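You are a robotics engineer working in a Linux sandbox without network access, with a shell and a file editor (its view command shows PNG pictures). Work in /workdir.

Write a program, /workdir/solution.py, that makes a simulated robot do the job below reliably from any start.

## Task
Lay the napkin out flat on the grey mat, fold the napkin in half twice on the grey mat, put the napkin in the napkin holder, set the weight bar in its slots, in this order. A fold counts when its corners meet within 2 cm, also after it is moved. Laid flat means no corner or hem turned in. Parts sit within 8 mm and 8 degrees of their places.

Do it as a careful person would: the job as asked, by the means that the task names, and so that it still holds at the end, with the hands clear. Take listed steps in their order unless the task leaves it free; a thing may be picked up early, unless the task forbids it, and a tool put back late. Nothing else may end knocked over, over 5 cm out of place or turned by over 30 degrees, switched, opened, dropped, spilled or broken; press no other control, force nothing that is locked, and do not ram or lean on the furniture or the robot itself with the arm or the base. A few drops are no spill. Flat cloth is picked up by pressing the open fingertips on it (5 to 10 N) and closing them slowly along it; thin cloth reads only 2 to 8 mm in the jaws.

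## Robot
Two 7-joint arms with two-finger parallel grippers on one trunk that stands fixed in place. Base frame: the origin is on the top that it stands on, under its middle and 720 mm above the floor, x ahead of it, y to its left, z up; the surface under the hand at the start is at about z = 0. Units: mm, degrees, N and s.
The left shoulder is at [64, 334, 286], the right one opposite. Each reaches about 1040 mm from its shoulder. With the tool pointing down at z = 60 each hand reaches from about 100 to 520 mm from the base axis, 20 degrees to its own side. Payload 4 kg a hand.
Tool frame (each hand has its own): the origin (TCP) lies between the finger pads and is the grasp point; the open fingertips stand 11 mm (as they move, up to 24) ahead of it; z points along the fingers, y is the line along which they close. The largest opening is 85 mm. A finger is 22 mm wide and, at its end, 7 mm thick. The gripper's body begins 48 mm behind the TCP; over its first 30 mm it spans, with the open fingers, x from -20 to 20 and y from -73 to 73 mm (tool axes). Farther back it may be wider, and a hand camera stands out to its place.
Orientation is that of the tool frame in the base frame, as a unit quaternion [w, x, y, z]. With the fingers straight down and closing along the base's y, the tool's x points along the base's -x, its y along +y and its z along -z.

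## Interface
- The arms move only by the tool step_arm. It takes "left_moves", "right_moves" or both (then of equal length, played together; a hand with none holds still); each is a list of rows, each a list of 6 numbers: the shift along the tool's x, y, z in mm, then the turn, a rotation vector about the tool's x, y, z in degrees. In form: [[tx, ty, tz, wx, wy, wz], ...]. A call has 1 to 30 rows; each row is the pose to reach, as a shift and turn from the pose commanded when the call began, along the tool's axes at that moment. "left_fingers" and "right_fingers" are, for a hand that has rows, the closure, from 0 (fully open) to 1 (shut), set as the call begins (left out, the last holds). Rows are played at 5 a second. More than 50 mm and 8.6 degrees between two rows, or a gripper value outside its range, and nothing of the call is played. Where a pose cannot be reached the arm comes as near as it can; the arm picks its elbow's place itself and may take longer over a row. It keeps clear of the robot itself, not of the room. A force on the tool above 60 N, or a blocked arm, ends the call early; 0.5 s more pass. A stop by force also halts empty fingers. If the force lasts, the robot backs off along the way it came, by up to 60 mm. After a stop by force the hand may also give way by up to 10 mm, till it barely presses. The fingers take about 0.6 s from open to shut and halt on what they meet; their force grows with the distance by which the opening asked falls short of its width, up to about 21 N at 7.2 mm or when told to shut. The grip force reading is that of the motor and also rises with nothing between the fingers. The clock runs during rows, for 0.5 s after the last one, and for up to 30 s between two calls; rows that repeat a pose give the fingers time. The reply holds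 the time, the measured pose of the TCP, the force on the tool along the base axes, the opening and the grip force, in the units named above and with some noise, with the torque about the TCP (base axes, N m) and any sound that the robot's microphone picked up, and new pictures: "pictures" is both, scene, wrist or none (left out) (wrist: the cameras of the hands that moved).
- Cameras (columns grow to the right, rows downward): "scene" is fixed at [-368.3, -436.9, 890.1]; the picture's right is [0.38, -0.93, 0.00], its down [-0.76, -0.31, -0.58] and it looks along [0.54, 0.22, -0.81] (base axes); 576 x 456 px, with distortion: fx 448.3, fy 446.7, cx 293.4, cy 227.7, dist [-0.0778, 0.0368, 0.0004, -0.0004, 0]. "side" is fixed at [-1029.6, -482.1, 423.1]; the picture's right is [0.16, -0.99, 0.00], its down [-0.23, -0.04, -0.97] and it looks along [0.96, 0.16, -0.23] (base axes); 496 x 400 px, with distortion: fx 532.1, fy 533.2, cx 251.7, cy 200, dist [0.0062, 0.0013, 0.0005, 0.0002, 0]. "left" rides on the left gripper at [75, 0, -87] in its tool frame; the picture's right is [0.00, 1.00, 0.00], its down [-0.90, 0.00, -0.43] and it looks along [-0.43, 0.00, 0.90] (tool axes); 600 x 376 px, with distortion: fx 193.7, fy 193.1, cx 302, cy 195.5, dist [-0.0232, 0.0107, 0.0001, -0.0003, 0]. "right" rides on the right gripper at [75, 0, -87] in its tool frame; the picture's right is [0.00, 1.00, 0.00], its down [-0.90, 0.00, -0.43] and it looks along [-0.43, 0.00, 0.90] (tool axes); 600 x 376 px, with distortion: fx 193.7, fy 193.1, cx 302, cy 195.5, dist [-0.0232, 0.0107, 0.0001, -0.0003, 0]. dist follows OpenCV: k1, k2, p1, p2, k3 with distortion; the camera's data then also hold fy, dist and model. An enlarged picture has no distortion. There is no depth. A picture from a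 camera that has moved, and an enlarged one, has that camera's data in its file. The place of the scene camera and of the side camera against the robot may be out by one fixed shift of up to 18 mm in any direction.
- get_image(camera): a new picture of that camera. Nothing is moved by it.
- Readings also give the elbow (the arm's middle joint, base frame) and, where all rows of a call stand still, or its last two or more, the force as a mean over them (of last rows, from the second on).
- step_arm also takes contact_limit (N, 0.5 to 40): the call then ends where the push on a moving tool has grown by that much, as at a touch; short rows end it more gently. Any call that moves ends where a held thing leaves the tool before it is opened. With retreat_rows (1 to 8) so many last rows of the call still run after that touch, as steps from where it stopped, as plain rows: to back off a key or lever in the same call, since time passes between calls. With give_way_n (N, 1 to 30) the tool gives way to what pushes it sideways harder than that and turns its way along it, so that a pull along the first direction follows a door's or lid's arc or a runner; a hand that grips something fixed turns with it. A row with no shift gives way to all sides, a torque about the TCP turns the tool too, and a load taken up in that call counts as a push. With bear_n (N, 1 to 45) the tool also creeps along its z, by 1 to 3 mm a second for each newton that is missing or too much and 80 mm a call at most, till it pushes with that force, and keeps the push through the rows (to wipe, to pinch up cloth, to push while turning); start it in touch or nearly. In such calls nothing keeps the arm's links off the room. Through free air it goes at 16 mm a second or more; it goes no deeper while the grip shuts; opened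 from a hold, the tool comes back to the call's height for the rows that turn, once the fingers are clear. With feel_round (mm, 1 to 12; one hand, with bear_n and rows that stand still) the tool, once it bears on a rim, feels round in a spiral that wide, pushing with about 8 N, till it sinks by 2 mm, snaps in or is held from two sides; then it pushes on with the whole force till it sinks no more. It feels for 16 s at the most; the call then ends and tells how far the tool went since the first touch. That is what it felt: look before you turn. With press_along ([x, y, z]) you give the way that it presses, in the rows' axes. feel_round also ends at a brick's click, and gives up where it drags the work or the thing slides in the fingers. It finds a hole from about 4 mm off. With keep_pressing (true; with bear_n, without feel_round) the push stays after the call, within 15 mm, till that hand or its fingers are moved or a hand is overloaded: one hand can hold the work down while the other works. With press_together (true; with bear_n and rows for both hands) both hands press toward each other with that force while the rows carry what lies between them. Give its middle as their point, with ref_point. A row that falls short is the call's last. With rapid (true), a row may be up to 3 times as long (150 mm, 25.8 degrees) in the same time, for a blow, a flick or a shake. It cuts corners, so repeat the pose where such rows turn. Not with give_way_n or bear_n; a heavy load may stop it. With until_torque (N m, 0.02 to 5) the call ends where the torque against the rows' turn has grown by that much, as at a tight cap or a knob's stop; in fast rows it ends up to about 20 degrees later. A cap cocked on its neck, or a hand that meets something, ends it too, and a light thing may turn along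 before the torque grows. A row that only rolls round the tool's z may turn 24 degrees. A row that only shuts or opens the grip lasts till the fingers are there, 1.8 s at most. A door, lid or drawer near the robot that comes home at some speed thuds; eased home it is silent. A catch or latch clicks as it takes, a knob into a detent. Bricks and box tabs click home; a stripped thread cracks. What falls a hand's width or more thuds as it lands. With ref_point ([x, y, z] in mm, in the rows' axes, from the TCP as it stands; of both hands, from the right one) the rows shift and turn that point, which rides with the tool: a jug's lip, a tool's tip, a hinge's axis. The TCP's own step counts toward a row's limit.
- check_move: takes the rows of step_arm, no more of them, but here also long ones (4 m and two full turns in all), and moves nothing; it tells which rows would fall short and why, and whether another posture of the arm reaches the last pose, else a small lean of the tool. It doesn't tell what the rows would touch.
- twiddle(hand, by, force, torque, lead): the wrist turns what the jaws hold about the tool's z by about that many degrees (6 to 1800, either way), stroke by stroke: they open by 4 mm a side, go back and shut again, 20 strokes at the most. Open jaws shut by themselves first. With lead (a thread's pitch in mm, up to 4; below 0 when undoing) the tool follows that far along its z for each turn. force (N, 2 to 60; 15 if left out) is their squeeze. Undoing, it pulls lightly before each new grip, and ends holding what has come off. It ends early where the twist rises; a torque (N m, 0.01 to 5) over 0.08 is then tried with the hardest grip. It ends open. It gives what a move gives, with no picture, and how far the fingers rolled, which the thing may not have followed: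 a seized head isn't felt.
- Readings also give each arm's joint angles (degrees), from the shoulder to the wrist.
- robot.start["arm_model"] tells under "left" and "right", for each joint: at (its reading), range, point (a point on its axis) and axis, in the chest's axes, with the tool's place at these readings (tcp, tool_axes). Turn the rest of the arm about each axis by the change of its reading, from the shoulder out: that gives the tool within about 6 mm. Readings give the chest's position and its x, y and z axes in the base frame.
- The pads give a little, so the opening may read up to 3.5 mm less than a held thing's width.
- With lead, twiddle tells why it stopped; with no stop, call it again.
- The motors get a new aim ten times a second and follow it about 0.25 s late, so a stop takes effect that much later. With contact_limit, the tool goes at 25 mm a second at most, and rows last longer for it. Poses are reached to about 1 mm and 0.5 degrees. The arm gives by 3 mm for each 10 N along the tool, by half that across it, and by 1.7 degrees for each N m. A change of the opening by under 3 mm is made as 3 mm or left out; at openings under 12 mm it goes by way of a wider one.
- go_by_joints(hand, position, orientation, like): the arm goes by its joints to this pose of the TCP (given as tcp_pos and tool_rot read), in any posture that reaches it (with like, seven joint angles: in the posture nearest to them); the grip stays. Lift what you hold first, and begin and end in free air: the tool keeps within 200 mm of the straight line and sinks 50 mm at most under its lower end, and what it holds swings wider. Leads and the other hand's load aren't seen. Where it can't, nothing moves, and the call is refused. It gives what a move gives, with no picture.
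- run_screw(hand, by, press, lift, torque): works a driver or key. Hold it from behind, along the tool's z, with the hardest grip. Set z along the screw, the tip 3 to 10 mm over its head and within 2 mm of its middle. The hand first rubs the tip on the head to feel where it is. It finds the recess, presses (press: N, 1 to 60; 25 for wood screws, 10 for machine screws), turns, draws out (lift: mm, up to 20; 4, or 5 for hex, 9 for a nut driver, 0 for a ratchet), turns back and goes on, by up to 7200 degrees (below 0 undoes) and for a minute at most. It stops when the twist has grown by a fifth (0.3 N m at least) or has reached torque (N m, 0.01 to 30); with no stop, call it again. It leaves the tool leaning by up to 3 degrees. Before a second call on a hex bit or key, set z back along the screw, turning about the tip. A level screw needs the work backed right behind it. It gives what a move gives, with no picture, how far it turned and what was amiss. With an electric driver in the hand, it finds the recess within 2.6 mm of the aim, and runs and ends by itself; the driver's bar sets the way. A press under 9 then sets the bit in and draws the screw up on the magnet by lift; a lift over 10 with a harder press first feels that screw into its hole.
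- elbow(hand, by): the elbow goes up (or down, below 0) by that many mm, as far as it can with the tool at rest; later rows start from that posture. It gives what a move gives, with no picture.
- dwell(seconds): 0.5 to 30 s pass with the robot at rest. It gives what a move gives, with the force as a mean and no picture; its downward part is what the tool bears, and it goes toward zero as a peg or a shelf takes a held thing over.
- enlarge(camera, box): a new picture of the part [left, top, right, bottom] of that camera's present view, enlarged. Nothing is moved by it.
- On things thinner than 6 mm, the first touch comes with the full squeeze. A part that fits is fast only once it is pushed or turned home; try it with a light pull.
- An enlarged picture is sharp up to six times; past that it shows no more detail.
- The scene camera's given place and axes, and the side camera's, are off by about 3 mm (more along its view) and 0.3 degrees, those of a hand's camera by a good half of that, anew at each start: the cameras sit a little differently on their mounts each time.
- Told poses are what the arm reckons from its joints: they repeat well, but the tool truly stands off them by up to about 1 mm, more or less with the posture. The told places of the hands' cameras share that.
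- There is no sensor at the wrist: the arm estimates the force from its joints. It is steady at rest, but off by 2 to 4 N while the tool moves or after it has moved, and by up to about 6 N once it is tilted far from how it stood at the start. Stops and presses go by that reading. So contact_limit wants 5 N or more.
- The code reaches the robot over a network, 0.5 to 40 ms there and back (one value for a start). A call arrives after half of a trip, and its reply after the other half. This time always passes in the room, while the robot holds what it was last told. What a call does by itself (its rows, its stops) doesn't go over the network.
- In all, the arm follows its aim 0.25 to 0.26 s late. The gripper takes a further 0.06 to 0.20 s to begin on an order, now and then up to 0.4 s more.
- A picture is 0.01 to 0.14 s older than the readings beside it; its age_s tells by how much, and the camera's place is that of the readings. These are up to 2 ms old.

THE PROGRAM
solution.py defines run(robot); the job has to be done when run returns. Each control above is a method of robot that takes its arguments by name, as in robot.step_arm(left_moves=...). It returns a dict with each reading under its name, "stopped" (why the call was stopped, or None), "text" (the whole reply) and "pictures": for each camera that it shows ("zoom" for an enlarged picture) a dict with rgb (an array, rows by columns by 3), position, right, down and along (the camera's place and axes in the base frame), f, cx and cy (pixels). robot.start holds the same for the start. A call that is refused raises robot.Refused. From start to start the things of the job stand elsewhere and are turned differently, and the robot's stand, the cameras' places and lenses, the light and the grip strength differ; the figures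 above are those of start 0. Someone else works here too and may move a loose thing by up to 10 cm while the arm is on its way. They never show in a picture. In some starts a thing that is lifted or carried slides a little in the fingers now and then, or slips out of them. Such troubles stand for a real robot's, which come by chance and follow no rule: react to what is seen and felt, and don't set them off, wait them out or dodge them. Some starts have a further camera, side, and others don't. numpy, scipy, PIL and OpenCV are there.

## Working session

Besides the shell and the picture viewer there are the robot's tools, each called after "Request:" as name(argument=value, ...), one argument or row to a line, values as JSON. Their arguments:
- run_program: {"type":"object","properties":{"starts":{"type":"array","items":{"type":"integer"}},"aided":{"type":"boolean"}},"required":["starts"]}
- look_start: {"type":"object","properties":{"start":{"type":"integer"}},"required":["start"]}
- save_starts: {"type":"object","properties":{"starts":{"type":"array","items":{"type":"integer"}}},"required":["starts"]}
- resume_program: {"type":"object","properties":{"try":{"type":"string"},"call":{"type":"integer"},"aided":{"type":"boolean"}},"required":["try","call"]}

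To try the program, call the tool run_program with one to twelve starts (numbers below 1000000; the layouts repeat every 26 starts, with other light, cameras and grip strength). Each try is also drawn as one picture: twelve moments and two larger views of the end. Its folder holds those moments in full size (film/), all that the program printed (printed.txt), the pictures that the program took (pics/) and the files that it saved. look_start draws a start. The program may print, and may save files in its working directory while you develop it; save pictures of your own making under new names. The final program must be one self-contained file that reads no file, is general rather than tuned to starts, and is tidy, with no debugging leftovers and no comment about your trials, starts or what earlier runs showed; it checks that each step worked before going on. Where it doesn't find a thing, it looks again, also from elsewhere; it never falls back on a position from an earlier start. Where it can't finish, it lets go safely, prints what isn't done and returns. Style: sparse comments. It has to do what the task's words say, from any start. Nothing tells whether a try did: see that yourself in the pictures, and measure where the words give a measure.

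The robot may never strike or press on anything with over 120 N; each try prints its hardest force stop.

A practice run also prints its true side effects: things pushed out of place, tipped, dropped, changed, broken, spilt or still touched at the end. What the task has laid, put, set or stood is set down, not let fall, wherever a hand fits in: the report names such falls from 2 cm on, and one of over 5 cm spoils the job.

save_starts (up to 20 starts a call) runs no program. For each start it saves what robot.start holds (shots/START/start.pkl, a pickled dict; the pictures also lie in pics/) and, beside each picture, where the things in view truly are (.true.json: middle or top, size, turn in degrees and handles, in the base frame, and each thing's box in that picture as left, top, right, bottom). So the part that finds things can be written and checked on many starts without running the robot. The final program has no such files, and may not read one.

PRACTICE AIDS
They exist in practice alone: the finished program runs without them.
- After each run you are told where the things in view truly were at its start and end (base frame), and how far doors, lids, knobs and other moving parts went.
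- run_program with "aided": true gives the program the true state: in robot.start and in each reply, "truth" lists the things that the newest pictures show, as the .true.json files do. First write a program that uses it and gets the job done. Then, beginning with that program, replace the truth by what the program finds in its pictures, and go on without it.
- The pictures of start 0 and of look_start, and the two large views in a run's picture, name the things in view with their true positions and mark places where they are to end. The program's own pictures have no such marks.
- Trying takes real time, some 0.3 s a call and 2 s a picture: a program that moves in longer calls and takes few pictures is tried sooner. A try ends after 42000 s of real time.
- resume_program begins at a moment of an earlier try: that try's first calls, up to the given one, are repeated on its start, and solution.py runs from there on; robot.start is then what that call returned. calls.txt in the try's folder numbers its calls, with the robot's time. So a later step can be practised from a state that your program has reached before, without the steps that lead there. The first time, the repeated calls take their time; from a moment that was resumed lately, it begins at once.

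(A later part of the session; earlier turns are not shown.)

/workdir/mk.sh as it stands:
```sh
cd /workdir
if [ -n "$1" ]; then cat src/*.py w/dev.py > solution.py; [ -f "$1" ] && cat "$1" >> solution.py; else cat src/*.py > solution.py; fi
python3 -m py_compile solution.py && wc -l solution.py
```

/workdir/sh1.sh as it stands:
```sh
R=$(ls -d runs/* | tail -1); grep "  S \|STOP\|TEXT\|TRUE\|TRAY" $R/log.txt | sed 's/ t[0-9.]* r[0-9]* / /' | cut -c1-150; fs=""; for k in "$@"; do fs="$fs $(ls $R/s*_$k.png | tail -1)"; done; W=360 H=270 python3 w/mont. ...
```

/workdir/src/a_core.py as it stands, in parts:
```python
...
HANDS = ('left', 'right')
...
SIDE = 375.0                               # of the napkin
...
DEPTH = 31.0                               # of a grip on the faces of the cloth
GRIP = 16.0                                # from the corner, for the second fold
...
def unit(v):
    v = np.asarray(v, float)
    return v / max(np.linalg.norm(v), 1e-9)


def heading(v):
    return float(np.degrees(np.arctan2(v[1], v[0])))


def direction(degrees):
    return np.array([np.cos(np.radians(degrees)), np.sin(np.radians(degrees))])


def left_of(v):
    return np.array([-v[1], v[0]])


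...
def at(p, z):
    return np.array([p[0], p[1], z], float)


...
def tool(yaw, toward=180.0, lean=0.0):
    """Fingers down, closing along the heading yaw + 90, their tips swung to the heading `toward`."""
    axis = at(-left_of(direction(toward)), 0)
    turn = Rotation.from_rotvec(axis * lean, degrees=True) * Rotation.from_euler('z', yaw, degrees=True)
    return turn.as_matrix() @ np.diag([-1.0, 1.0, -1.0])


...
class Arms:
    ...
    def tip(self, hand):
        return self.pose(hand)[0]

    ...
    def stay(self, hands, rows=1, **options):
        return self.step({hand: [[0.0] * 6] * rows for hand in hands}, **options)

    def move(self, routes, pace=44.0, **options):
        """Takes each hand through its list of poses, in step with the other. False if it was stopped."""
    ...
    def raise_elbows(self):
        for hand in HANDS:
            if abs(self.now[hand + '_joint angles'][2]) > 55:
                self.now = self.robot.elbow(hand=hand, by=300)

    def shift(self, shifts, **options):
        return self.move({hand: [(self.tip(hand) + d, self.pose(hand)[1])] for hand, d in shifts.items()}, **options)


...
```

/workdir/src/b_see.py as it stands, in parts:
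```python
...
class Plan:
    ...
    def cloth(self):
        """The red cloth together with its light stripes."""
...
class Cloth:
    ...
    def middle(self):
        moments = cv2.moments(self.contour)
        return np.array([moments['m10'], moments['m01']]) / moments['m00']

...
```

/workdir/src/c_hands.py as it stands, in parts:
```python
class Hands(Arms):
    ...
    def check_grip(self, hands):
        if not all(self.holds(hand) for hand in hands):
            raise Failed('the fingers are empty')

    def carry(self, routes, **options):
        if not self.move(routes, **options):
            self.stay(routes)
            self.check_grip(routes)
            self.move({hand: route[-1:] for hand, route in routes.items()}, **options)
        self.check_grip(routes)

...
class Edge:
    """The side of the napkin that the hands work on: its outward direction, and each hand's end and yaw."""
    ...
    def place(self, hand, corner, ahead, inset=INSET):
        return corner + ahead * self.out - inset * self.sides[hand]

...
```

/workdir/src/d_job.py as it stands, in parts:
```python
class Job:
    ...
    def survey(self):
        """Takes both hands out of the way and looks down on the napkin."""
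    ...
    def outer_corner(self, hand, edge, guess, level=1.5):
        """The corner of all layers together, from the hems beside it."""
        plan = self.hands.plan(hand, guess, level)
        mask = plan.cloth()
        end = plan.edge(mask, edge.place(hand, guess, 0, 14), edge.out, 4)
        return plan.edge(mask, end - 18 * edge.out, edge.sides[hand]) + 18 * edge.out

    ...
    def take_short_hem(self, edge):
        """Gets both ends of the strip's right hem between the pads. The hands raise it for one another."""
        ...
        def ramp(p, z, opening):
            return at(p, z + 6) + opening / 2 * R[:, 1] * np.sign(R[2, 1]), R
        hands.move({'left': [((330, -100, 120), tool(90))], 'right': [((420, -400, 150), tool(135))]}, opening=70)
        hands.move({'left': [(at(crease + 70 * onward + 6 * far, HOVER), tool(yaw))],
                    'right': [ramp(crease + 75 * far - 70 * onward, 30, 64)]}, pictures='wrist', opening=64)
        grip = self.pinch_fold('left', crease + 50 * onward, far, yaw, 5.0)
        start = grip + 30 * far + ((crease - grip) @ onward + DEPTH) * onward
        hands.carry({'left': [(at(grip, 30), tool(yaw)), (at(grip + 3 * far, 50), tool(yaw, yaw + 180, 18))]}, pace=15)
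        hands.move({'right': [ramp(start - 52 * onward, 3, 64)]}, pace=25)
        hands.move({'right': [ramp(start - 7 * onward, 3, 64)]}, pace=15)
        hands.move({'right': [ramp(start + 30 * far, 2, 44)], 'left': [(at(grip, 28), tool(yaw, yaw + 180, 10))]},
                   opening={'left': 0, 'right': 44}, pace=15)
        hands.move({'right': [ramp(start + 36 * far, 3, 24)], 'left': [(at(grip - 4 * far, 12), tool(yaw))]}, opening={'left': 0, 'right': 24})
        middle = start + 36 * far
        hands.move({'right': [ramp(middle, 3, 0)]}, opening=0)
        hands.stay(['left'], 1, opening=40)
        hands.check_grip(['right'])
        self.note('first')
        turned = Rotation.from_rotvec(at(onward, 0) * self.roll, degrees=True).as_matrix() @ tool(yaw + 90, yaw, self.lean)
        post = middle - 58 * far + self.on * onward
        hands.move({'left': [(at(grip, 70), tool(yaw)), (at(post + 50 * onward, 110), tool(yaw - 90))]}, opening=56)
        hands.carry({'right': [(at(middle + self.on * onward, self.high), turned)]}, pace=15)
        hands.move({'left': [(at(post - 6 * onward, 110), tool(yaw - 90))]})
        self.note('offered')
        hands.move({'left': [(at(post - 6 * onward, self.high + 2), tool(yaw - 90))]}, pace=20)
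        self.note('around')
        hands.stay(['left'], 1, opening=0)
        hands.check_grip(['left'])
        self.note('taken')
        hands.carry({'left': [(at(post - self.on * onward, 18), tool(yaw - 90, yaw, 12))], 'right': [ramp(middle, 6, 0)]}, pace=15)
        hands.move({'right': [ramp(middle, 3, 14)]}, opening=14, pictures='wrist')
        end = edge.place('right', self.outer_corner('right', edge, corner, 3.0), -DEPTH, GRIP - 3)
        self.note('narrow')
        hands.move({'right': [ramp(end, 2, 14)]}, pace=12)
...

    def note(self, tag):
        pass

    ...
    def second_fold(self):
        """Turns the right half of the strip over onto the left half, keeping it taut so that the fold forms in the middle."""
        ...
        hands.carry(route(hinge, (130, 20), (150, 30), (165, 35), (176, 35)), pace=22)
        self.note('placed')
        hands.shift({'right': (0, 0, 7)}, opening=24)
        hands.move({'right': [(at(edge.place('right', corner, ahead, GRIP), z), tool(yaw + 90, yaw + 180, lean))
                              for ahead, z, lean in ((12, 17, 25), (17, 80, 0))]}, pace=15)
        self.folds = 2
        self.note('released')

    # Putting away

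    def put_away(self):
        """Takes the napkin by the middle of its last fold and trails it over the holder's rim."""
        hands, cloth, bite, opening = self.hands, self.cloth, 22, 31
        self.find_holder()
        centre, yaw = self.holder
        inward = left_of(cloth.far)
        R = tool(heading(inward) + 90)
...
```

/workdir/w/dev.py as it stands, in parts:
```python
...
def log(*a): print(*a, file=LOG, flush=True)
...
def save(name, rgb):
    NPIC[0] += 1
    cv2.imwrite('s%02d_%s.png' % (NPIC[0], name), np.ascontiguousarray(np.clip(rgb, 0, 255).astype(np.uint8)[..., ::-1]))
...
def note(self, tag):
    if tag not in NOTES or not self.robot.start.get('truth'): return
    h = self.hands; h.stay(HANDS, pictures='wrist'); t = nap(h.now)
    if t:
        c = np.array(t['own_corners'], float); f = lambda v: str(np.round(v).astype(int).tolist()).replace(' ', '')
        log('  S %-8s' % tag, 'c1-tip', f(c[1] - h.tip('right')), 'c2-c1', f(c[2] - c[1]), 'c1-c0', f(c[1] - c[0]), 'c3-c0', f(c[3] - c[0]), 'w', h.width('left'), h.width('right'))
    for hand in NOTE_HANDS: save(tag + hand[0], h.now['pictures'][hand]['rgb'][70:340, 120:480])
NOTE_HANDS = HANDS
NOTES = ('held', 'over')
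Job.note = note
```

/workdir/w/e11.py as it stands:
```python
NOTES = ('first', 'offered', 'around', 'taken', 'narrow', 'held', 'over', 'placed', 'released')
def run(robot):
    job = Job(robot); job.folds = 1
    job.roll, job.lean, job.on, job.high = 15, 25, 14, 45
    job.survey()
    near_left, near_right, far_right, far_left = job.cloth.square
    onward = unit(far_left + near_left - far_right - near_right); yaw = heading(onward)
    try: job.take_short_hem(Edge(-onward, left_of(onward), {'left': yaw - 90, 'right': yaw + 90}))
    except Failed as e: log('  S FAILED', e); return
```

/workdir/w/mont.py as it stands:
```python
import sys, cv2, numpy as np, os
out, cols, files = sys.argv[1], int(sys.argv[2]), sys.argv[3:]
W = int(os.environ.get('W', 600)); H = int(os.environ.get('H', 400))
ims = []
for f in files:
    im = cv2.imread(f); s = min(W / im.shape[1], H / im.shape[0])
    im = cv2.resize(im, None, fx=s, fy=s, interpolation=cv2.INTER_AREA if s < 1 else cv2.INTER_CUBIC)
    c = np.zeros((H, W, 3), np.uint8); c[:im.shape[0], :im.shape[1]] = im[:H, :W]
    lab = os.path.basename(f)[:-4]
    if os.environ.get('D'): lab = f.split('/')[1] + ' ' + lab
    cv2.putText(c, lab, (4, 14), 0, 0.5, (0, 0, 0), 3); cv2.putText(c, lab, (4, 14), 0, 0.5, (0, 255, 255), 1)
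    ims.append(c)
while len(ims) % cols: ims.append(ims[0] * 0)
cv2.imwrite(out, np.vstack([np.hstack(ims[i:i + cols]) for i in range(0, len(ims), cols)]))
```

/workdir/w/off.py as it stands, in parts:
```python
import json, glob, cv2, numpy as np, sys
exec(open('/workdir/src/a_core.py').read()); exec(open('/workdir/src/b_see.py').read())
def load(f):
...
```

View /workdir/w/m0.png

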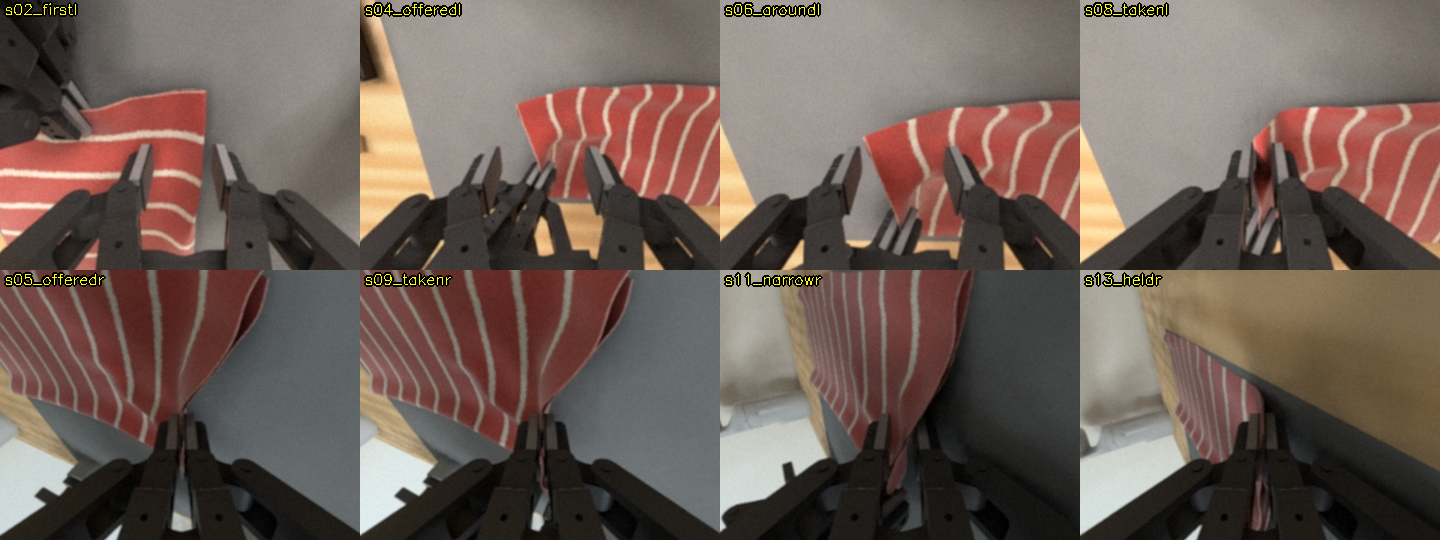

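```bash
cd /workdir && python3 - <<'E'
s=open('src/d_job.py').read()
s=s.replace("""        hands.move({'left': [(at(post - 6 * onward, 110), tool(yaw - 90))]})
        self.note('offered')
        hands.move({'left': [(at(post - 6 * onward, self.high + 2), tool(yaw - 90))]}, pace=20)
""","""        L = tool(yaw - 90, yaw, self.llean)
        hands.move({'left': [(at(post - self.back * onward, self.high - 4) - 60 * L[:, 2], L)]})
        self.note('offered')
        hands.move({'left': [(at(post - self.back * onward, self.high - 4), L)]}, pace=20)
""")
open('src/d_job.py','w').write(s)
E
sed -i 's/job.roll, job.lean, job.on, job.high = .*/job.roll, job.lean, job.on, job.high, job.llean, job.back = 25, 0, 35, 70, 18, 6/' w/e11.py; sh mk.sh w/e11.py
```

```text
1098 solution.py
```

Request:
resume_program(
  try="133_start4",
  call=64,
  aided=true,
)

```text
start 4: the program ran to its end; ended at 159 s after 21 calls; force stops 0; side effects: nh napkin is still touched; picture: runs/150_start4/film.png
truly, at the start (base frame, mm): napkin middle [215.0, -120.0, 10.0], its own corners [[74.0, 35.0, 1.0], [73.0, -244.0, 1.0], [212.0, -250.0, 13.0], [299.0, 17.0, 2.0]], 57% lying open; grey mat top [182.0, -180.0, 0.0], turned -90.0 degrees; napkin holder top [100.0, -580.0, 4.0], turned -90.0 degrees; weight bar middle [283.0, -641.0, 17.0], turned 79.0 degrees; napkin holder middle [100.0, -580.0, 21.0], turned -90.0 degrees
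truly, at the end (base frame, mm): napkin middle [310.0, -112.0, 15.0], its own corners [[401.0, 68.0, 4.0], [367.0, -296.0, 39.0], [376.0, -288.0, 42.0], [407.0, 68.0, 2.0]], 44% lying open; grey mat top [182.0, -180.0, 0.0], turned -90.0 degrees; napkin holder top [100.0, -580.0, 4.0], turned -90.0 degrees; weight bar middle [283.0, -641.0, 17.0], turned 79.0 degrees; fittings case leaflet middle [404.0, -480.0, -172.0], turned -90.0 degrees; napkin holder middle [100.0, -580.0, 21.0], turned -90.0 degrees
```

```bash
cd /workdir && sh sh1.sh firstl offeredl aroundl takenl offeredr takenr narrowr heldr; grep "take_short" runs/150*/log.txt | sed 's/ r[0-9]* / /; s/|.*//' | tail -8
```

```text
   TRUE folds 1 open 0.52 top 16.0 mid [321.0, -112.0, 2.0] d03 8 d12 8 spread 376.0 [[400,77,5],[410,-297,3],[417,-294,1],[407,79,2]]
  S first    c1-tip [89,-29,-8] c2-c1 [5,2,0] c1-c0 [-8,-375,-4] c3-c0 [7,1,-3] w 40.0 2.0
    TEXT left hand out of reach, approached as far as the arm can: row 2 (row 2: the arm would meet the other arm; short by 22.0 mm and 5.0 degrees)
  S FAILED an arm could not reach its place
take_short_:4    t145.6 l[239,-260,44] F[0,0,-1] w2.0 r[268,-269,34] F[0,0,-2] w64.4 
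take_short_:3    t146.7 l[237,-261,28] F[0,0,-1] w2.0 r[297,-266,27] F[-1,2,-1] w44.4 
take_short_:2    t148.4 l[234,-262,12] F[-1,1,-1] w2.0 r[303,-273,19] F[0,3,-1] w24.4 
take_short_:1    t149.6 l[234,-262,12] F[-1,1,-1] w2.0 r[303,-278,9] F[0,0,0] w2.0 
take_short_:1    t151.5 l[232,-261,12] F[-1,1,-1] w40.0 r[303,-278,9] F[0,0,0] w2.0 
take_short_:14   t155.7 l[244,-196,111] F[-1,-2,1] w56.0 r[303,-278,9] F[0,0,0] w2.0 
take_short_:8    t157.9 l[244,-195,110] F[-1,-1,1] w56.0 r[303,-244,70] F[-1,-1,-3] w2.0 
take_short_:3    t158.9 l[243,-225,115] F[0,0,0] w56.0 r[302,-244,70] F[-1,-2,-3] w2.0 ls: cannot access 'runs/150_start4/s*_offeredl.png': No such file or directory
ls: cannot access 'runs/150_start4/s*_aroundl.png': No such file or directory
ls: cannot access 'runs/150_start4/s*_takenl.png': No such file or directory
ls: cannot access 'runs/150_start4/s*_offeredr.png': No such file or directory
ls: cannot access 'runs/150_start4/s*_takenr.png': No such file or directory
ls: cannot access 'runs/150_start4/s*_narrowr.png': No such file or directory
ls: cannot access 'runs/150_start4/s*_heldr.png': No such file or directory
```

View /workdir/w/m0.png

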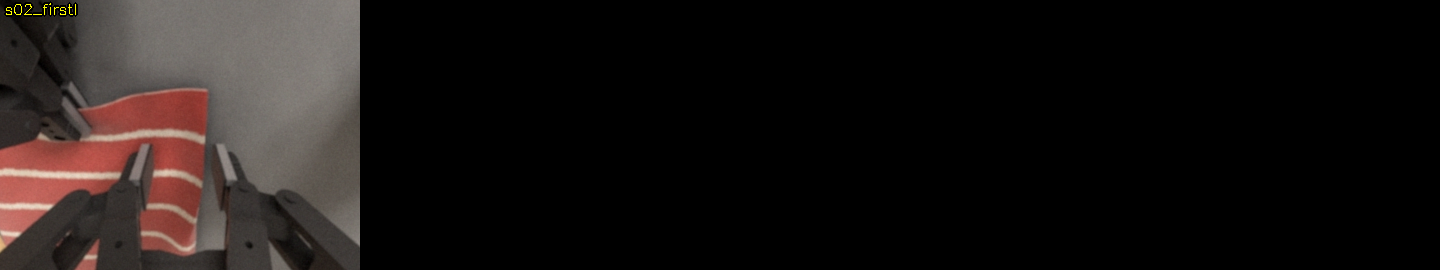

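```bash
cd /workdir && sed -i 's/job.roll, job.lean, job.on, job.high, job.llean, job.back = .*/job.roll, job.lean, job.on, job.high, job.llean, job.back = 22, -10, 45, 70, 0, 8/' w/e11.py; sh mk.sh w/e11.py
```

```text
1098 solution.py
```

Request:
resume_program(
  try="133_start4",
  call=64,
  aided=true,
)

```text
start 4: the program ran to its end; ended at 173 s after 32 calls; force stops 0; side effects: nh napkin is still touched; picture: runs/151_start4/film.png
truly, at the start (base frame, mm): napkin middle [215.0, -120.0, 10.0], its own corners [[74.0, 35.0, 1.0], [73.0, -244.0, 1.0], [212.0, -250.0, 13.0], [299.0, 17.0, 2.0]], 57% lying open; grey mat top [182.0, -180.0, 0.0], turned -90.0 degrees; napkin holder top [100.0, -580.0, 4.0], turned -90.0 degrees; weight bar middle [283.0, -641.0, 17.0], turned 79.0 degrees; napkin holder middle [100.0, -580.0, 21.0], turned -90.0 degrees
truly, at the end (base frame, mm): napkin middle [318.0, -121.0, 4.0], its own corners [[394.0, 68.0, 4.0], [414.0, -296.0, 23.0], [411.0, -298.0, 25.0], [400.0, 68.0, 2.0]], 49% lying open; grey mat top [182.0, -180.0, 0.0], turned -90.0 degrees; napkin holder top [100.0, -580.0, 4.0], turned -90.0 degrees; weight bar middle [283.0, -641.0, 17.0], turned 79.0 degrees; fittings case leaflet middle [404.0, -480.0, -172.0], turned -90.0 degrees; napkin holder middle [100.0, -580.0, 21.0], turned -90.0 degrees
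```

```bash
cd /workdir && sh sh1.sh firstl offeredl aroundl takenl offeredr takenr narrowr heldr; grep "take_short" runs/151*/log.txt | sed 's/ r[0-9]* / /; s/|.*//' | tail -8
```

```text
   TRUE folds 1 open 0.52 top 16.0 mid [321.0, -112.0, 2.0] d03 8 d12 8 spread 376.0 [[400,77,5],[410,-297,3],[417,-294,1],[407,79,2]]
  S first    c1-tip [91,-26,-8] c2-c1 [4,1,0] c1-c0 [-7,-374,-4] c3-c0 [6,1,-3] w 40.0 2.0
  S offered  c1-tip [73,-49,-16] c2-c1 [8,10,2] c1-c0 [-25,-352,50] c3-c0 [6,0,-2] w 56.0 2.0
  S around   c1-tip [70,-51,-19] c2-c1 [10,12,3] c1-c0 [-27,-353,47] c3-c0 [6,0,-2] w 56.0 2.0
  S taken    c1-tip [70,-52,-19] c2-c1 [11,13,3] c1-c0 [-28,-354,47] c3-c0 [6,0,-2] w 10.4 2.0
  S narrow   c1-tip [95,-33,-14] c2-c1 [2,2,0] c1-c0 [3,-376,-3] c3-c0 [5,0,-2] w 10.0 14.0
  S held     c1-tip [25,-19,14] c2-c1 [-3,-2,2] c1-c0 [20,-364,19] c3-c0 [6,0,-2] w 10.0 2.0
take_short_:9    t158.0 l[243,-184,110] F[-1,0,0] w56.0 r[303,-234,70] F[0,-2,-2] w2.0 
take_short_:2    t160.2 l[244,-243,126] F[-1,-1,0] w56.0 r[303,-234,70] F[0,-3,-1] w2.0 
take_short_:3    t162.0 l[243,-244,66] F[-3,0,0] w56.0 r[304,-233,70] F[2,-2,-3] w2.0 
take_short_:1    t163.9 l[243,-243,66] F[-3,-1,-1] w10.4 r[303,-233,70] F[2,-2,-2] w2.0 
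take_short_:9    t167.2 l[246,-280,19] F[-1,1,-1] w10.0 r[303,-279,13] F[3,0,-1] w2.0 
take_short_:1    t168.4 l[246,-280,19] F[-1,2,0] w10.0 r[303,-275,15] F[0,1,-1] w14.0 
take_short_:8    t171.3 l[246,-280,19] F[-1,1,0] w10.0 r[389,-272,13] F[1,2,0] w14.0 
take_short_:1    t172.6 l[246,-280,19] F[-1,1,0] w10.0 r[389,-277,9] F[1,2,-1] w2.0 
```

View /workdir/w/m0.png

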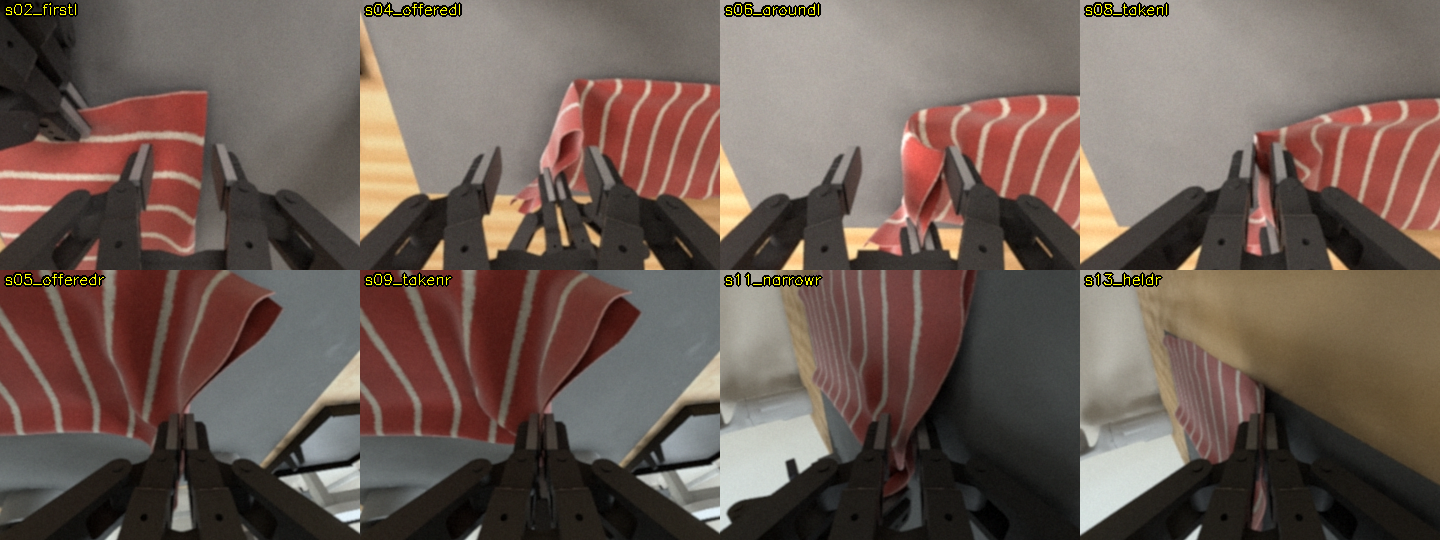

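```bash
cd /workdir && python3 - <<'E'
s=open('src/d_job.py').read()
s=s.replace("self.high - 4)","self.high + self.up)").replace("post = middle - 58 * far","post = middle - 60 * far")
open('src/d_job.py','w').write(s)
s=open('w/dev.py').read()
s=s.replace("    for hand in NOTE_HANDS: save(tag + hand[0], h.now['pictures'][hand]['rgb'][70:340, 120:480])\n","""    for hand in NOTE_HANDS: save(tag + hand[0], h.now['pictures'][hand]['rgb'][70:340, 120:480])
    if tag in ZOOM: save(tag + 'z', self.robot.enlarge(camera='left', box=[222, 160, 382, 280])['pictures']['zoom']['rgb'])
ZOOM = ()
""")
open('w/dev.py','w').write(s)
E
sed -i 's/job.roll, job.lean, job.on, job.high, job.llean, job.back = .*/job.roll, job.lean, job.on, job.high, job.llean, job.back, job.up = 20, 5, 28, 58, 0, 8, 12/' w/e11.py; sed -i "1a ZOOM = ('offered', 'around', 'taken', 'held')" w/e11.py; sh mk.sh w/e11.py
```

```text
1101 solution.py
```

Request:
resume_program(
  try="133_start4",
  call=64,
  aided=true,
)

```text
start 4: the program ran to its end; ended at 172 s after 36 calls; force stops 0; side effects: nh napkin is still touched; picture: runs/152_start4/film.png
truly, at the start (base frame, mm): napkin middle [215.0, -120.0, 10.0], its own corners [[74.0, 35.0, 1.0], [73.0, -244.0, 1.0], [212.0, -250.0, 13.0], [299.0, 17.0, 2.0]], 57% lying open; grey mat top [182.0, -180.0, 0.0], turned -90.0 degrees; napkin holder top [100.0, -580.0, 4.0], turned -90.0 degrees; weight bar middle [283.0, -641.0, 17.0], turned 79.0 degrees; napkin holder middle [100.0, -580.0, 21.0], turned -90.0 degrees
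truly, at the end (base frame, mm): napkin middle [316.0, -117.0, 3.0], its own corners [[400.0, 68.0, 4.0], [408.0, -289.0, 24.0], [405.0, -293.0, 27.0], [405.0, 68.0, 2.0]], 49% lying open; grey mat top [182.0, -180.0, 0.0], turned -90.0 degrees; napkin holder top [100.0, -580.0, 4.0], turned -90.0 degrees; weight bar middle [283.0, -641.0, 17.0], turned 79.0 degrees; fittings case leaflet middle [404.0, -480.0, -172.0], turned -90.0 degrees; napkin holder middle [100.0, -580.0, 21.0], turned -90.0 degrees
```

```bash
cd /workdir && sh sh1.sh offeredz aroundz takenz heldz; grep "take_short" runs/152*/log.txt | sed 's/ r[0-9]* / /; s/|.*//' | tail -8
```

```text
   TRUE folds 1 open 0.52 top 16.0 mid [321.0, -112.0, 2.0] d03 8 d12 8 spread 376.0 [[400,77,5],[410,-297,3],[417,-294,1],[407,79,2]]
  S first    c1-tip [90,-26,-8] c2-c1 [5,1,0] c1-c0 [-8,-374,-4] c3-c0 [6,1,-3] w 40.0 2.0
  S offered  c1-tip [78,-46,-22] c2-c1 [5,5,2] c1-c0 [-20,-366,32] c3-c0 [6,0,-2] w 56.0 2.0
  S around   c1-tip [77,-47,-23] c2-c1 [5,5,2] c1-c0 [-20,-367,30] c3-c0 [6,0,-2] w 56.0 2.0
  S taken    c1-tip [78,-47,-22] c2-c1 [4,4,1] c1-c0 [-19,-366,31] c3-c0 [5,0,-2] w 2.0 2.0
  S narrow   c1-tip [89,-30,-13] c2-c1 [2,1,0] c1-c0 [-8,-374,-3] c3-c0 [6,-1,-2] w 2.0 14.0
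  S held     c1-tip [25,-21,15] c2-c1 [-3,-4,3] c1-c0 [8,-357,20] c3-c0 [5,0,-2] w 2.0 2.0
take_short_:7    t157.8 l[242,-202,110] F[0,0,0] w56.0 r[304,-251,58] F[0,-2,-3] w2.0 
take_short_:2    t158.7 l[243,-259,129] F[0,0,0] w56.0 r[303,-251,58] F[0,-2,-2] w2.0 
take_short_:4    t160.8 l[241,-262,71] F[-4,-1,4] w56.0 r[304,-251,57] F[3,-1,-4] w2.0 
take_short_:1    t163.0 l[241,-262,71] F[-3,0,4] w2.0 r[304,-251,57] F[2,-2,-5] w2.0 
take_short_:7    t165.9 l[243,-280,17] F[-2,0,0] w2.0 r[303,-278,13] F[0,2,-1] w2.0 
take_short_:1    t167.1 l[244,-280,18] F[-1,2,2] w2.0 r[302,-276,15] F[2,-2,-3] w14.0 
take_short_:7    t169.9 l[243,-280,17] F[-2,0,1] w2.0 r[385,-263,14] F[1,1,-3] w14.0 
take_short_:1    t171.1 l[243,-280,17] F[-2,0,1] w2.0 r[383,-268,9] F[1,2,-2] w2.0 
```

View /workdir/w/m0.png

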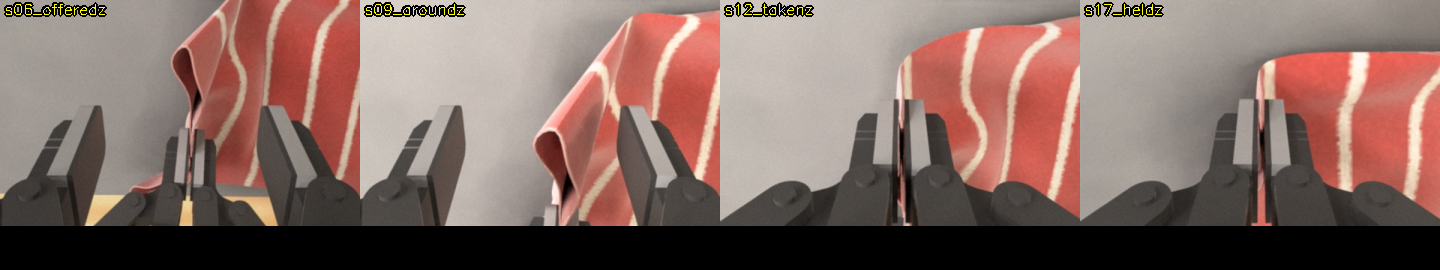

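```bash
cd /workdir && ls runs/152_start4/film/; python3 -c "
import cv2,glob
fs=sorted(glob.glob('runs/152_start4/film/*'))
import numpy as np
ims=[cv2.imread(f) for f in fs]
print([i.shape for i in ims])
o=[cv2.resize(i[20:300,170:450],None,fx=1.7,fy=1.7,interpolation=cv2.INTER_CUBIC) for i in ims[7:10]]
cv2.imwrite('w/m0.png',np.hstack(o))"
```

```text
00_126s.png
01_136s.png
02_136s.png
03_143s.png
04_143s.png
05_152s.png
06_152s.png
07_161s.png
08_161s.png
09_170s.png
10_170s.png
11_172s.png
[(400, 640, 3), (400, 640, 3), (400, 640, 3), (400, 640, 3), (400, 640, 3), (400, 640, 3), (400, 640, 3), (400, 640, 3), (400, 640, 3), (400, 640, 3), (400, 640, 3), (400, 640, 3)]
```

View /workdir/w/m0.png

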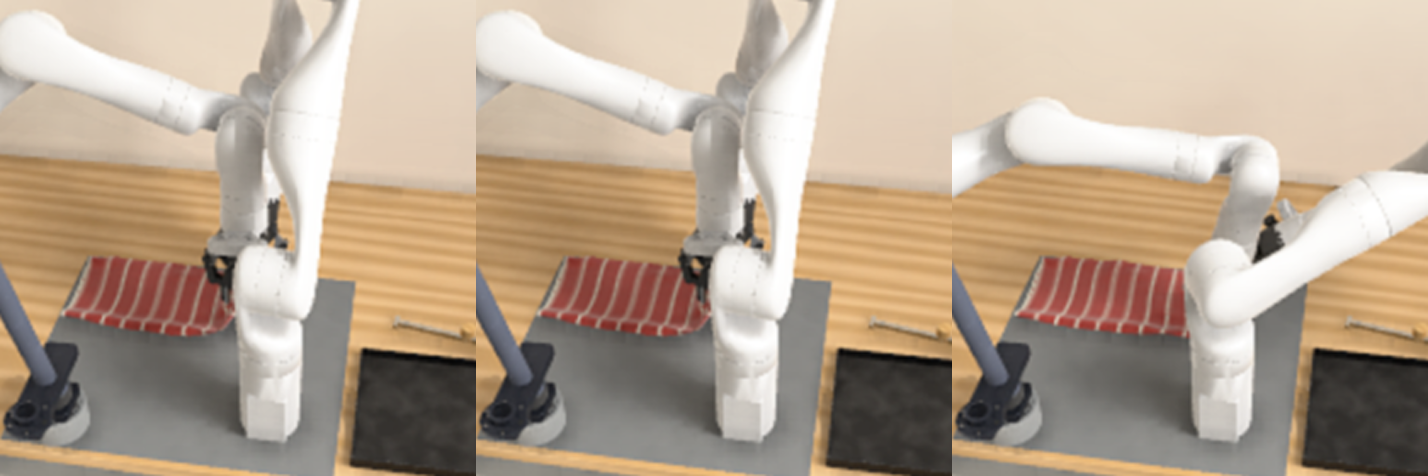

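```bash
cd /workdir && awk '/def second_fold/{p=1} /Putting away/{if(p)exit} p' runs/143_start4/solution.py; grep -A14 "S held" runs/143_start4/log.txt | sed 's/ r[0-9]* / /; s/|.*//' | cut -c1-150
```

```text
    def second_fold(self):
        """Turns the right half of the strip over onto the left half, keeping it taut so that the fold forms in the middle."""
        hands = self.hands
        near_left, near_right, far_right, far_left = self.cloth.square
        onward = unit(far_left + near_left - far_right - near_right)
        yaws = {'left': heading(onward) - 90, 'right': heading(onward) + 90}
        edge = Edge(-onward, left_of(onward), yaws)
        self.take_open_corner(edge)
        self.take_crease_corner(edge, near_right)
        edge = Edge(onward, left_of(onward), yaws)
        start = {hand: hands.tip(hand)[:2] + INSET * edge.sides[hand] for hand in HANDS}
        start['left'] += onward * ((start['right'] - start['left']) @ onward)
        span = (start['left'] - start['right']) @ edge.sides['left']
        hands.carry(edge.route(start, (10, 45, {'left': 0, 'right': -45}), (45, 95, {'left': 0, 'right': -20}), (125, 135, 0), (190, 135, 0)), pace=28)
        hands.raise_elbows()
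        hands.carry(edge.route(start, (215, 125, 0)), pace=28, pictures='wrist')
        self.note('over')
        aims = {hand: self.outer_corner(hand, edge, guess - 12 * onward) for hand, guess in zip(HANDS, (near_left, far_left))}
        aims['left'] += edge.sides['left'] * (span - (aims['left'] - aims['right']) @ edge.sides['left'])
        hands.carry(edge.route(aims, (-90, 115, 10), (-57, 75, {'left': 10, 'right': 20}), (-42, 39, {'left': 10, 'right': 25}),
                               ({'left': -40, 'right': -35}, {'left': 30, 'right': 11}, {'left': 10, 'right': 25})), pace=22)
        self.note('placed')
        hands.stay(HANDS, 1, opening={'left': 50, 'right': 24})
        hands.move({'right': edge.route(aims, (12, 12, 12), (17, 80, 0))['right']}, pace=15)
        hands.move({'right': [((470, -200, 170), tool(135))]})
        self.folds = 2
        self.note('released')

  S held     c1-tip [0,-21,15] c2-c1 [-1,-4,3] c1-c0 [-4,-362,19] c3-c0 [7,1,-3] c1-left [168,-33,-51] w 40.0 2.0
hover:12         t161.7 l[248,-301,62] F[-1,-1,0] w70.0 r[396,-273,9] F[1,1,-2] w2.0 
   EDGE [ 244. -311.] -89 [ 244.  -306.5]
   EDGE [ 244. -289.] -179 [ 218.3 -288.9]
gather:2         t162.6 l[246,-294,29] F[-1,0,0] w36.8 r[396,-273,9] F[1,1,-2] w2.0 
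press:2          t163.7 l[246,-294,2] F[-1,0,-1] w36.8 r[396,-273,9] F[1,1,-2] w2.0 
press:2          t164.6 l[246,-295,0] F[-2,1,7] w37.6 r[396,-273,9] F[1,1,-2] w2.0 
gather:1         t165.9 l[246,-290,1] F[-2,0,8] w28.0 r[396,-273,9] F[2,1,-2] w2.0 
gather:1         t166.6 l[246,-286,1] F[-1,-2,8] w18.8 r[396,-273,9] F[2,1,-2] w2.0 
gather:1         t167.8 l[247,-280,1] F[-1,-2,8] w9.6 r[396,-273,9] F[1,1,-2] w2.0 
gather:1         t169.1 l[246,-276,1] F[-1,-1,8] w2.0 r[396,-273,9] F[1,1,-2] w2.0 
note:1           t169.8 l[246,-276,1] F[-1,-1,8] w2.0 r[396,-273,9] F[1,1,-2] w2.0 
  S crease   c1-tip [0,-21,15] c2-c1 [-1,-4,3] c1-c0 [-4,-361,20] c3-c0 [5,0,-2] c1-left [150,-18,23] w 2.0 2.0
second_fold:13   t173.0 l[243,-83,131] F[-1,0,0] w2.0 r[392,-83,134] F[-1,-1,-2] w2.0 
second_fold:1    t173.7 l[243,-60,125] F[-1,0,-1] w2.0 r[392,-58,124] F[1,0,-1] w2.0 
```

```bash
cd /workdir && python3 - <<'E'
s=open('src/d_job.py').read()
a=s.index("        hands.move({'right': [ramp(start + 36 * far, 3, 24)], 'left'"); b=s.index("    def note(")
s=s[:a]+'''        middle = start + 42 * far
        hands.move({'right': [ramp(middle, 3, 24)], 'left': [(at(grip - 4 * far, 12), tool(yaw))]}, opening={'left': 0, 'right': 24})
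        hands.move({'right': [ramp(middle, 3, 0)]}, opening=0)
        hands.stay(['left'], 1, opening=40)
        hands.check_grip(['right'])

        post = middle - 65 * far + 22 * onward
        upright = tool(yaw - 90, yaw - 90, 5)
        hands.move({'left': [(at(grip, 70), tool(yaw)), (at(post + 40 * onward, 125), upright)]}, opening=56)
        hands.carry({'right': [(at(middle + 28 * onward, 58), tool(yaw + 90, yaw + 82, 23))]}, pace=20)
        hands.move({'left': [(at(post, 125), upright), (at(post, 68), upright)]}, pace=25)
        self.note('around')
        hands.stay(['left'], 1, opening=0)
        hands.check_grip(['left'])
        self.note('taken')
        hands.carry({'left': [(at(post - 22 * onward, 18), tool(yaw - 90, yaw, 12))], 'right': [ramp(middle, 6, 0)]}, pace=15)
        hands.move({'right': [ramp(middle, 3, 14)]}, opening=14, pictures='wrist')
        end = edge.place('right', self.outer_corner('right', edge, corner, 3.0), -DEPTH, GRIP - 7)
        hands.move({'right': [ramp(end, 2, 14)]}, pace=12)
        hands.move({'right': [ramp(end, 3, 0)]}, opening=0)
        self.note('held')
        hands.check_grip(HANDS)

'''+s[b:]
a=s.index("    def second_fold"); b=s.index("    # Putting away")
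s=s[:a]+'''    def second_fold(self):
        """Turns the right half of the strip over onto the left half, keeping it taut so that the fold forms in the middle."""
        hands = self.hands
        near_left, near_right, far_right, far_left = self.cloth.square
        onward = unit(far_left + near_left - far_right - near_right)
        yaw = heading(onward)
        yaws = {'left': yaw - 90, 'right': yaw + 90}
        self.take_short_hem(Edge(-onward, left_of(onward), yaws))
        edge, reach = Edge(onward, left_of(onward), yaws), SIDE / 2 - HELD
        apart = -(hands.tip('left') - hands.tip('right'))[:2] @ edge.sides['right']

        def route(hinge, *stations):
            """A station is the angle through which the half has turned, and how far the left and the right hand lean."""
            hinges = {'left': hinge + apart * edge.sides['left'], 'right': hinge}
            return {hand: [(at(hinges[hand] - reach * direction(angle)[0] * onward, reach * direction(angle)[1]), tool(yaws[hand], yaw + 180, leans[i]))
                           for angle, *leans in stations] for i, hand in enumerate(HANDS)}
        hinge = hands.tip('right')[:2] + reach * onward
        hands.carry(route(hinge, (15, -12, -45), (35, -10, -25), (60, 0, -10), (85, 0, 0)), pace=28)
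        hands.raise_elbows()
        hands.carry(route(hinge, (100, 5, 5)), pace=28, pictures='wrist')
        self.note('over')
        corner = self.outer_corner('right', edge, far_left - 12 * onward)
        hinge = edge.place('right', corner, -SIDE / 2, GRIP)
        landing = route(hinge, (130, 10, 20), (150, 10, 25), (165, 10, 30), (176, 10, 30))
        landing['left'][-1] = route(hinge, (171, 10, 30))['left'][0]
        hands.carry(landing, pace=22)
        self.note('placed')
        hands.shift({'left': (0, 0, 0), 'right': (0, 0, 7)}, opening={'left': 56, 'right': 24})
        hands.move({'right': [(at(edge.place('right', corner, ahead, GRIP), z), tool(yaw + 90, yaw + 180, lean))
                              for ahead, z, lean in ((12, 17, 20), (17, 80, 0))]}, pace=15)
        hands.move({'right': [((470, -200, 170), tool(135))]})
        self.folds = 2
        self.note('released')

'''+s[b:]
open('src/d_job.py','w').write(s)
s=open('src/a_core.py').read()
import re
s=re.sub(r"LOOP = .*\n","HELD = 27.0                                # cloth between the pads once they have shut\n",s)
open('src/a_core.py','w').write(s)
E
cat > w/e11.py <<'E'
NOTES = ('around', 'taken', 'held', 'over', 'placed', 'released'); ZOOM = NOTES
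def run(robot):
    job = Job(robot); job.folds = 1
    job.survey()
    try: job.second_fold()
    except Failed as e: log('  S FAILED', e); return
    job.survey()
E
sh mk.sh w/e11.py
```

```text
1098 solution.py
```

Request:
resume_program(
  try="133_start4",
  call=64,
  aided=true,
)

```text
start 4: the program ran to its end; ended at 159 s after 23 calls; force stops 0; side effects: nh napkin is still touched; picture: runs/153_start4/film.png
truly, at the start (base frame, mm): napkin middle [215.0, -120.0, 10.0], its own corners [[74.0, 35.0, 1.0], [73.0, -244.0, 1.0], [212.0, -250.0, 13.0], [299.0, 17.0, 2.0]], 57% lying open; grey mat top [182.0, -180.0, 0.0], turned -90.0 degrees; napkin holder top [100.0, -580.0, 4.0], turned -90.0 degrees; weight bar middle [283.0, -641.0, 17.0], turned 79.0 degrees; napkin holder middle [100.0, -580.0, 21.0], turned -90.0 degrees
truly, at the end (base frame, mm): napkin middle [313.0, -112.0, 11.0], its own corners [[401.0, 69.0, 5.0], [382.0, -296.0, 36.0], [389.0, -290.0, 38.0], [407.0, 70.0, 2.0]], 46% lying open; grey mat top [182.0, -180.0, 0.0], turned -90.0 degrees; napkin holder top [100.0, -580.0, 4.0], turned -90.0 degrees; weight bar middle [283.0, -641.0, 17.0], turned 79.0 degrees; napkin holder middle [100.0, -580.0, 21.0], turned -90.0 degrees; fittings case leaflet middle [404.0, -480.0, -172.0], turned -90.0 degrees
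```

```bash
cd /workdir && sh sh1.sh aroundz takenz heldz overr placedl releasedl placedr survey; grep "take_short\|second_fold" runs/153*/log.txt | sed 's/ r[0-9]* / /; s/|.*//' | tail -15
```

```text
   TRUE folds 1 open 0.52 top 16.0 mid [321.0, -112.0, 2.0] d03 8 d12 8 spread 376.0 [[400,77,5],[410,-297,3],[417,-294,1],[407,79,2]]
  S around   c1-tip [72,-46,-22] c2-c1 [7,6,2] c1-c0 [-19,-365,31] c3-c0 [6,1,-3] w 56.0 2.0
  S FAILED the fingers are empty
take_short_:7    t135.2 l[329,-101,120] F[0,0,-1] w70.0 r[419,-400,150] F[0,-1,-2] w70.4 
take_short_:10   t137.7 l[237,-241,75] F[0,0,-1] w64.0 r[308,-361,62] F[2,2,-1] w64.4 
take_short_:5    t143.3 l[239,-259,43] F[0,0,-1] w2.0 r[308,-361,62] F[0,2,-2] w64.4 
take_short_:3    t144.4 l[239,-259,43] F[0,0,-1] w2.0 r[268,-313,35] F[1,1,-2] w64.4 
take_short_:3    t145.7 l[239,-259,43] F[0,0,-1] w2.0 r[267,-268,35] F[-1,1,-2] w64.4 
take_short_:3    t146.8 l[237,-261,29] F[0,0,-1] w2.0 r[297,-266,26] F[0,2,-1] w44.4 
take_short_:2    t147.8 l[232,-261,12] F[-1,1,0] w2.0 r[309,-272,19] F[1,3,-2] w24.4 
take_short_:1    t149.0 l[232,-261,12] F[-1,1,0] w2.0 r[308,-278,9] F[0,2,0] w2.0 
take_short_:1    t150.1 l[232,-261,12] F[-1,1,0] w40.0 r[308,-279,9] F[0,2,0] w2.0 
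take_short_:14   t153.4 l[244,-218,125] F[-1,-1,1] w56.0 r[308,-279,9] F[0,2,0] w2.0 
take_short_:8    t155.6 l[244,-218,125] F[-1,-1,1] w56.0 r[309,-251,58] F[-1,-1,-3] w2.0 
take_short_:5    t157.1 l[244,-258,68] F[-1,0,1] w56.0 r[310,-250,58] F[0,-1,-2] w2.0 
take_short_:1    t159.2 l[244,-258,68] F[-1,0,1] w0.0 r[310,-250,58] F[0,-1,-2] w2.0 ls: cannot access 'runs/153_start4/s*_takenz.png': No such file or directory
ls: cannot access 'runs/153_start4/s*_heldz.png': No such file or directory
ls: cannot access 'runs/153_start4/s*_overr.png': No such file or directory
ls: cannot access 'runs/153_start4/s*_placedl.png': No such file or directory
ls: cannot access 'runs/153_start4/s*_releasedl.png': No such file or directory
ls: cannot access 'runs/153_start4/s*_placedr.png': No such file or directory
```

View /workdir/w/m0.png

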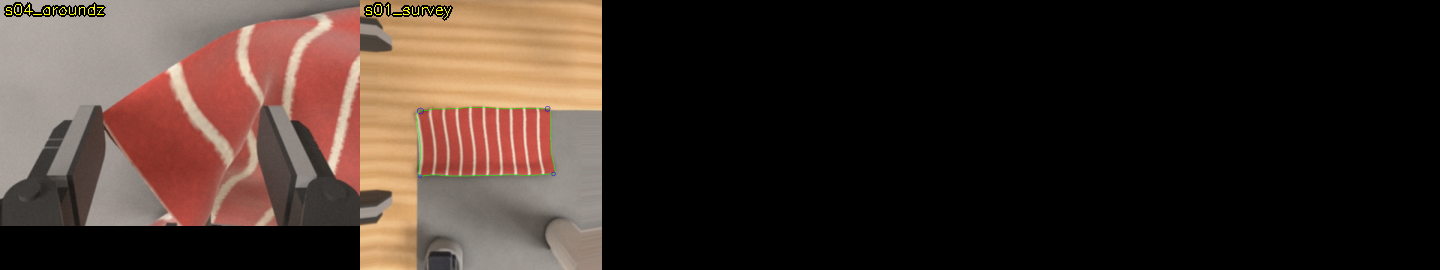

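```bash
cd /workdir && python3 - <<'E'
s=open('src/d_job.py').read()
s=s.replace("middle = start + 42 * far","middle = start + 27 * far").replace("[ramp(start + 30 * far, 2, 44)]","[ramp(start + 27 * far, 2, 44)]")
s=s.replace("post = middle - 65 * far + 22 * onward","post = middle - 49 * far + 29 * onward").replace("tool(yaw - 90, yaw - 90, 5)","tool(yaw - 90, yaw - 90, 8)")
s=s.replace("(at(middle + 28 * onward, 58), tool(yaw + 90, yaw + 82, 23))","(at(middle + 32 * onward, 60), tool(yaw + 90, yaw + 88, 21))")
s=s.replace("[(at(post, 125), upright), (at(post, 68), upright)]","[(at(post, 73) - 55 * upright[:, 2], upright), (at(post, 73), upright)]")
s=s.replace("(at(post + 40 * onward, 125), upright)]}, opening=56)","(at(post + 40 * onward - 8 * far, 125), upright)]}, opening=64)")
s=s.replace("at(post - 22 * onward, 18)","at(post - 29 * onward - 6 * far, 18)")
open('src/d_job.py','w').write(s)
E
sh mk.sh w/e11.py
```

```text
1098 solution.py
```

Request:
resume_program(
  try="133_start4",
  call=64,
  aided=true,
)

```text
start 4: the program ran to its end; ended at 193 s after 47 calls; force stops 0; side effects: none; picture: runs/154_start4/film.png
truly, at the start (base frame, mm): napkin middle [215.0, -120.0, 10.0], its own corners [[74.0, 35.0, 1.0], [73.0, -244.0, 1.0], [212.0, -250.0, 13.0], [299.0, 17.0, 2.0]], 57% lying open; grey mat top [182.0, -180.0, 0.0], turned -90.0 degrees; napkin holder top [100.0, -580.0, 4.0], turned -90.0 degrees; weight bar middle [283.0, -641.0, 17.0], turned 79.0 degrees; napkin holder middle [100.0, -580.0, 21.0], turned -90.0 degrees
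truly, at the end (base frame, mm): napkin middle [318.0, 1.0, 5.0], its own corners [[394.0, 84.0, 1.0], [392.0, 100.0, 12.0], [394.0, 102.0, 11.0], [400.0, 87.0, 1.0]], 26% lying open; grey mat top [182.0, -180.0, 0.0], turned -90.0 degrees; napkin holder top [100.0, -580.0, 4.0], turned -90.0 degrees; weight bar middle [283.0, -641.0, 17.0], turned 79.0 degrees; napkin holder middle [100.0, -580.0, 21.0], turned -90.0 degrees
```

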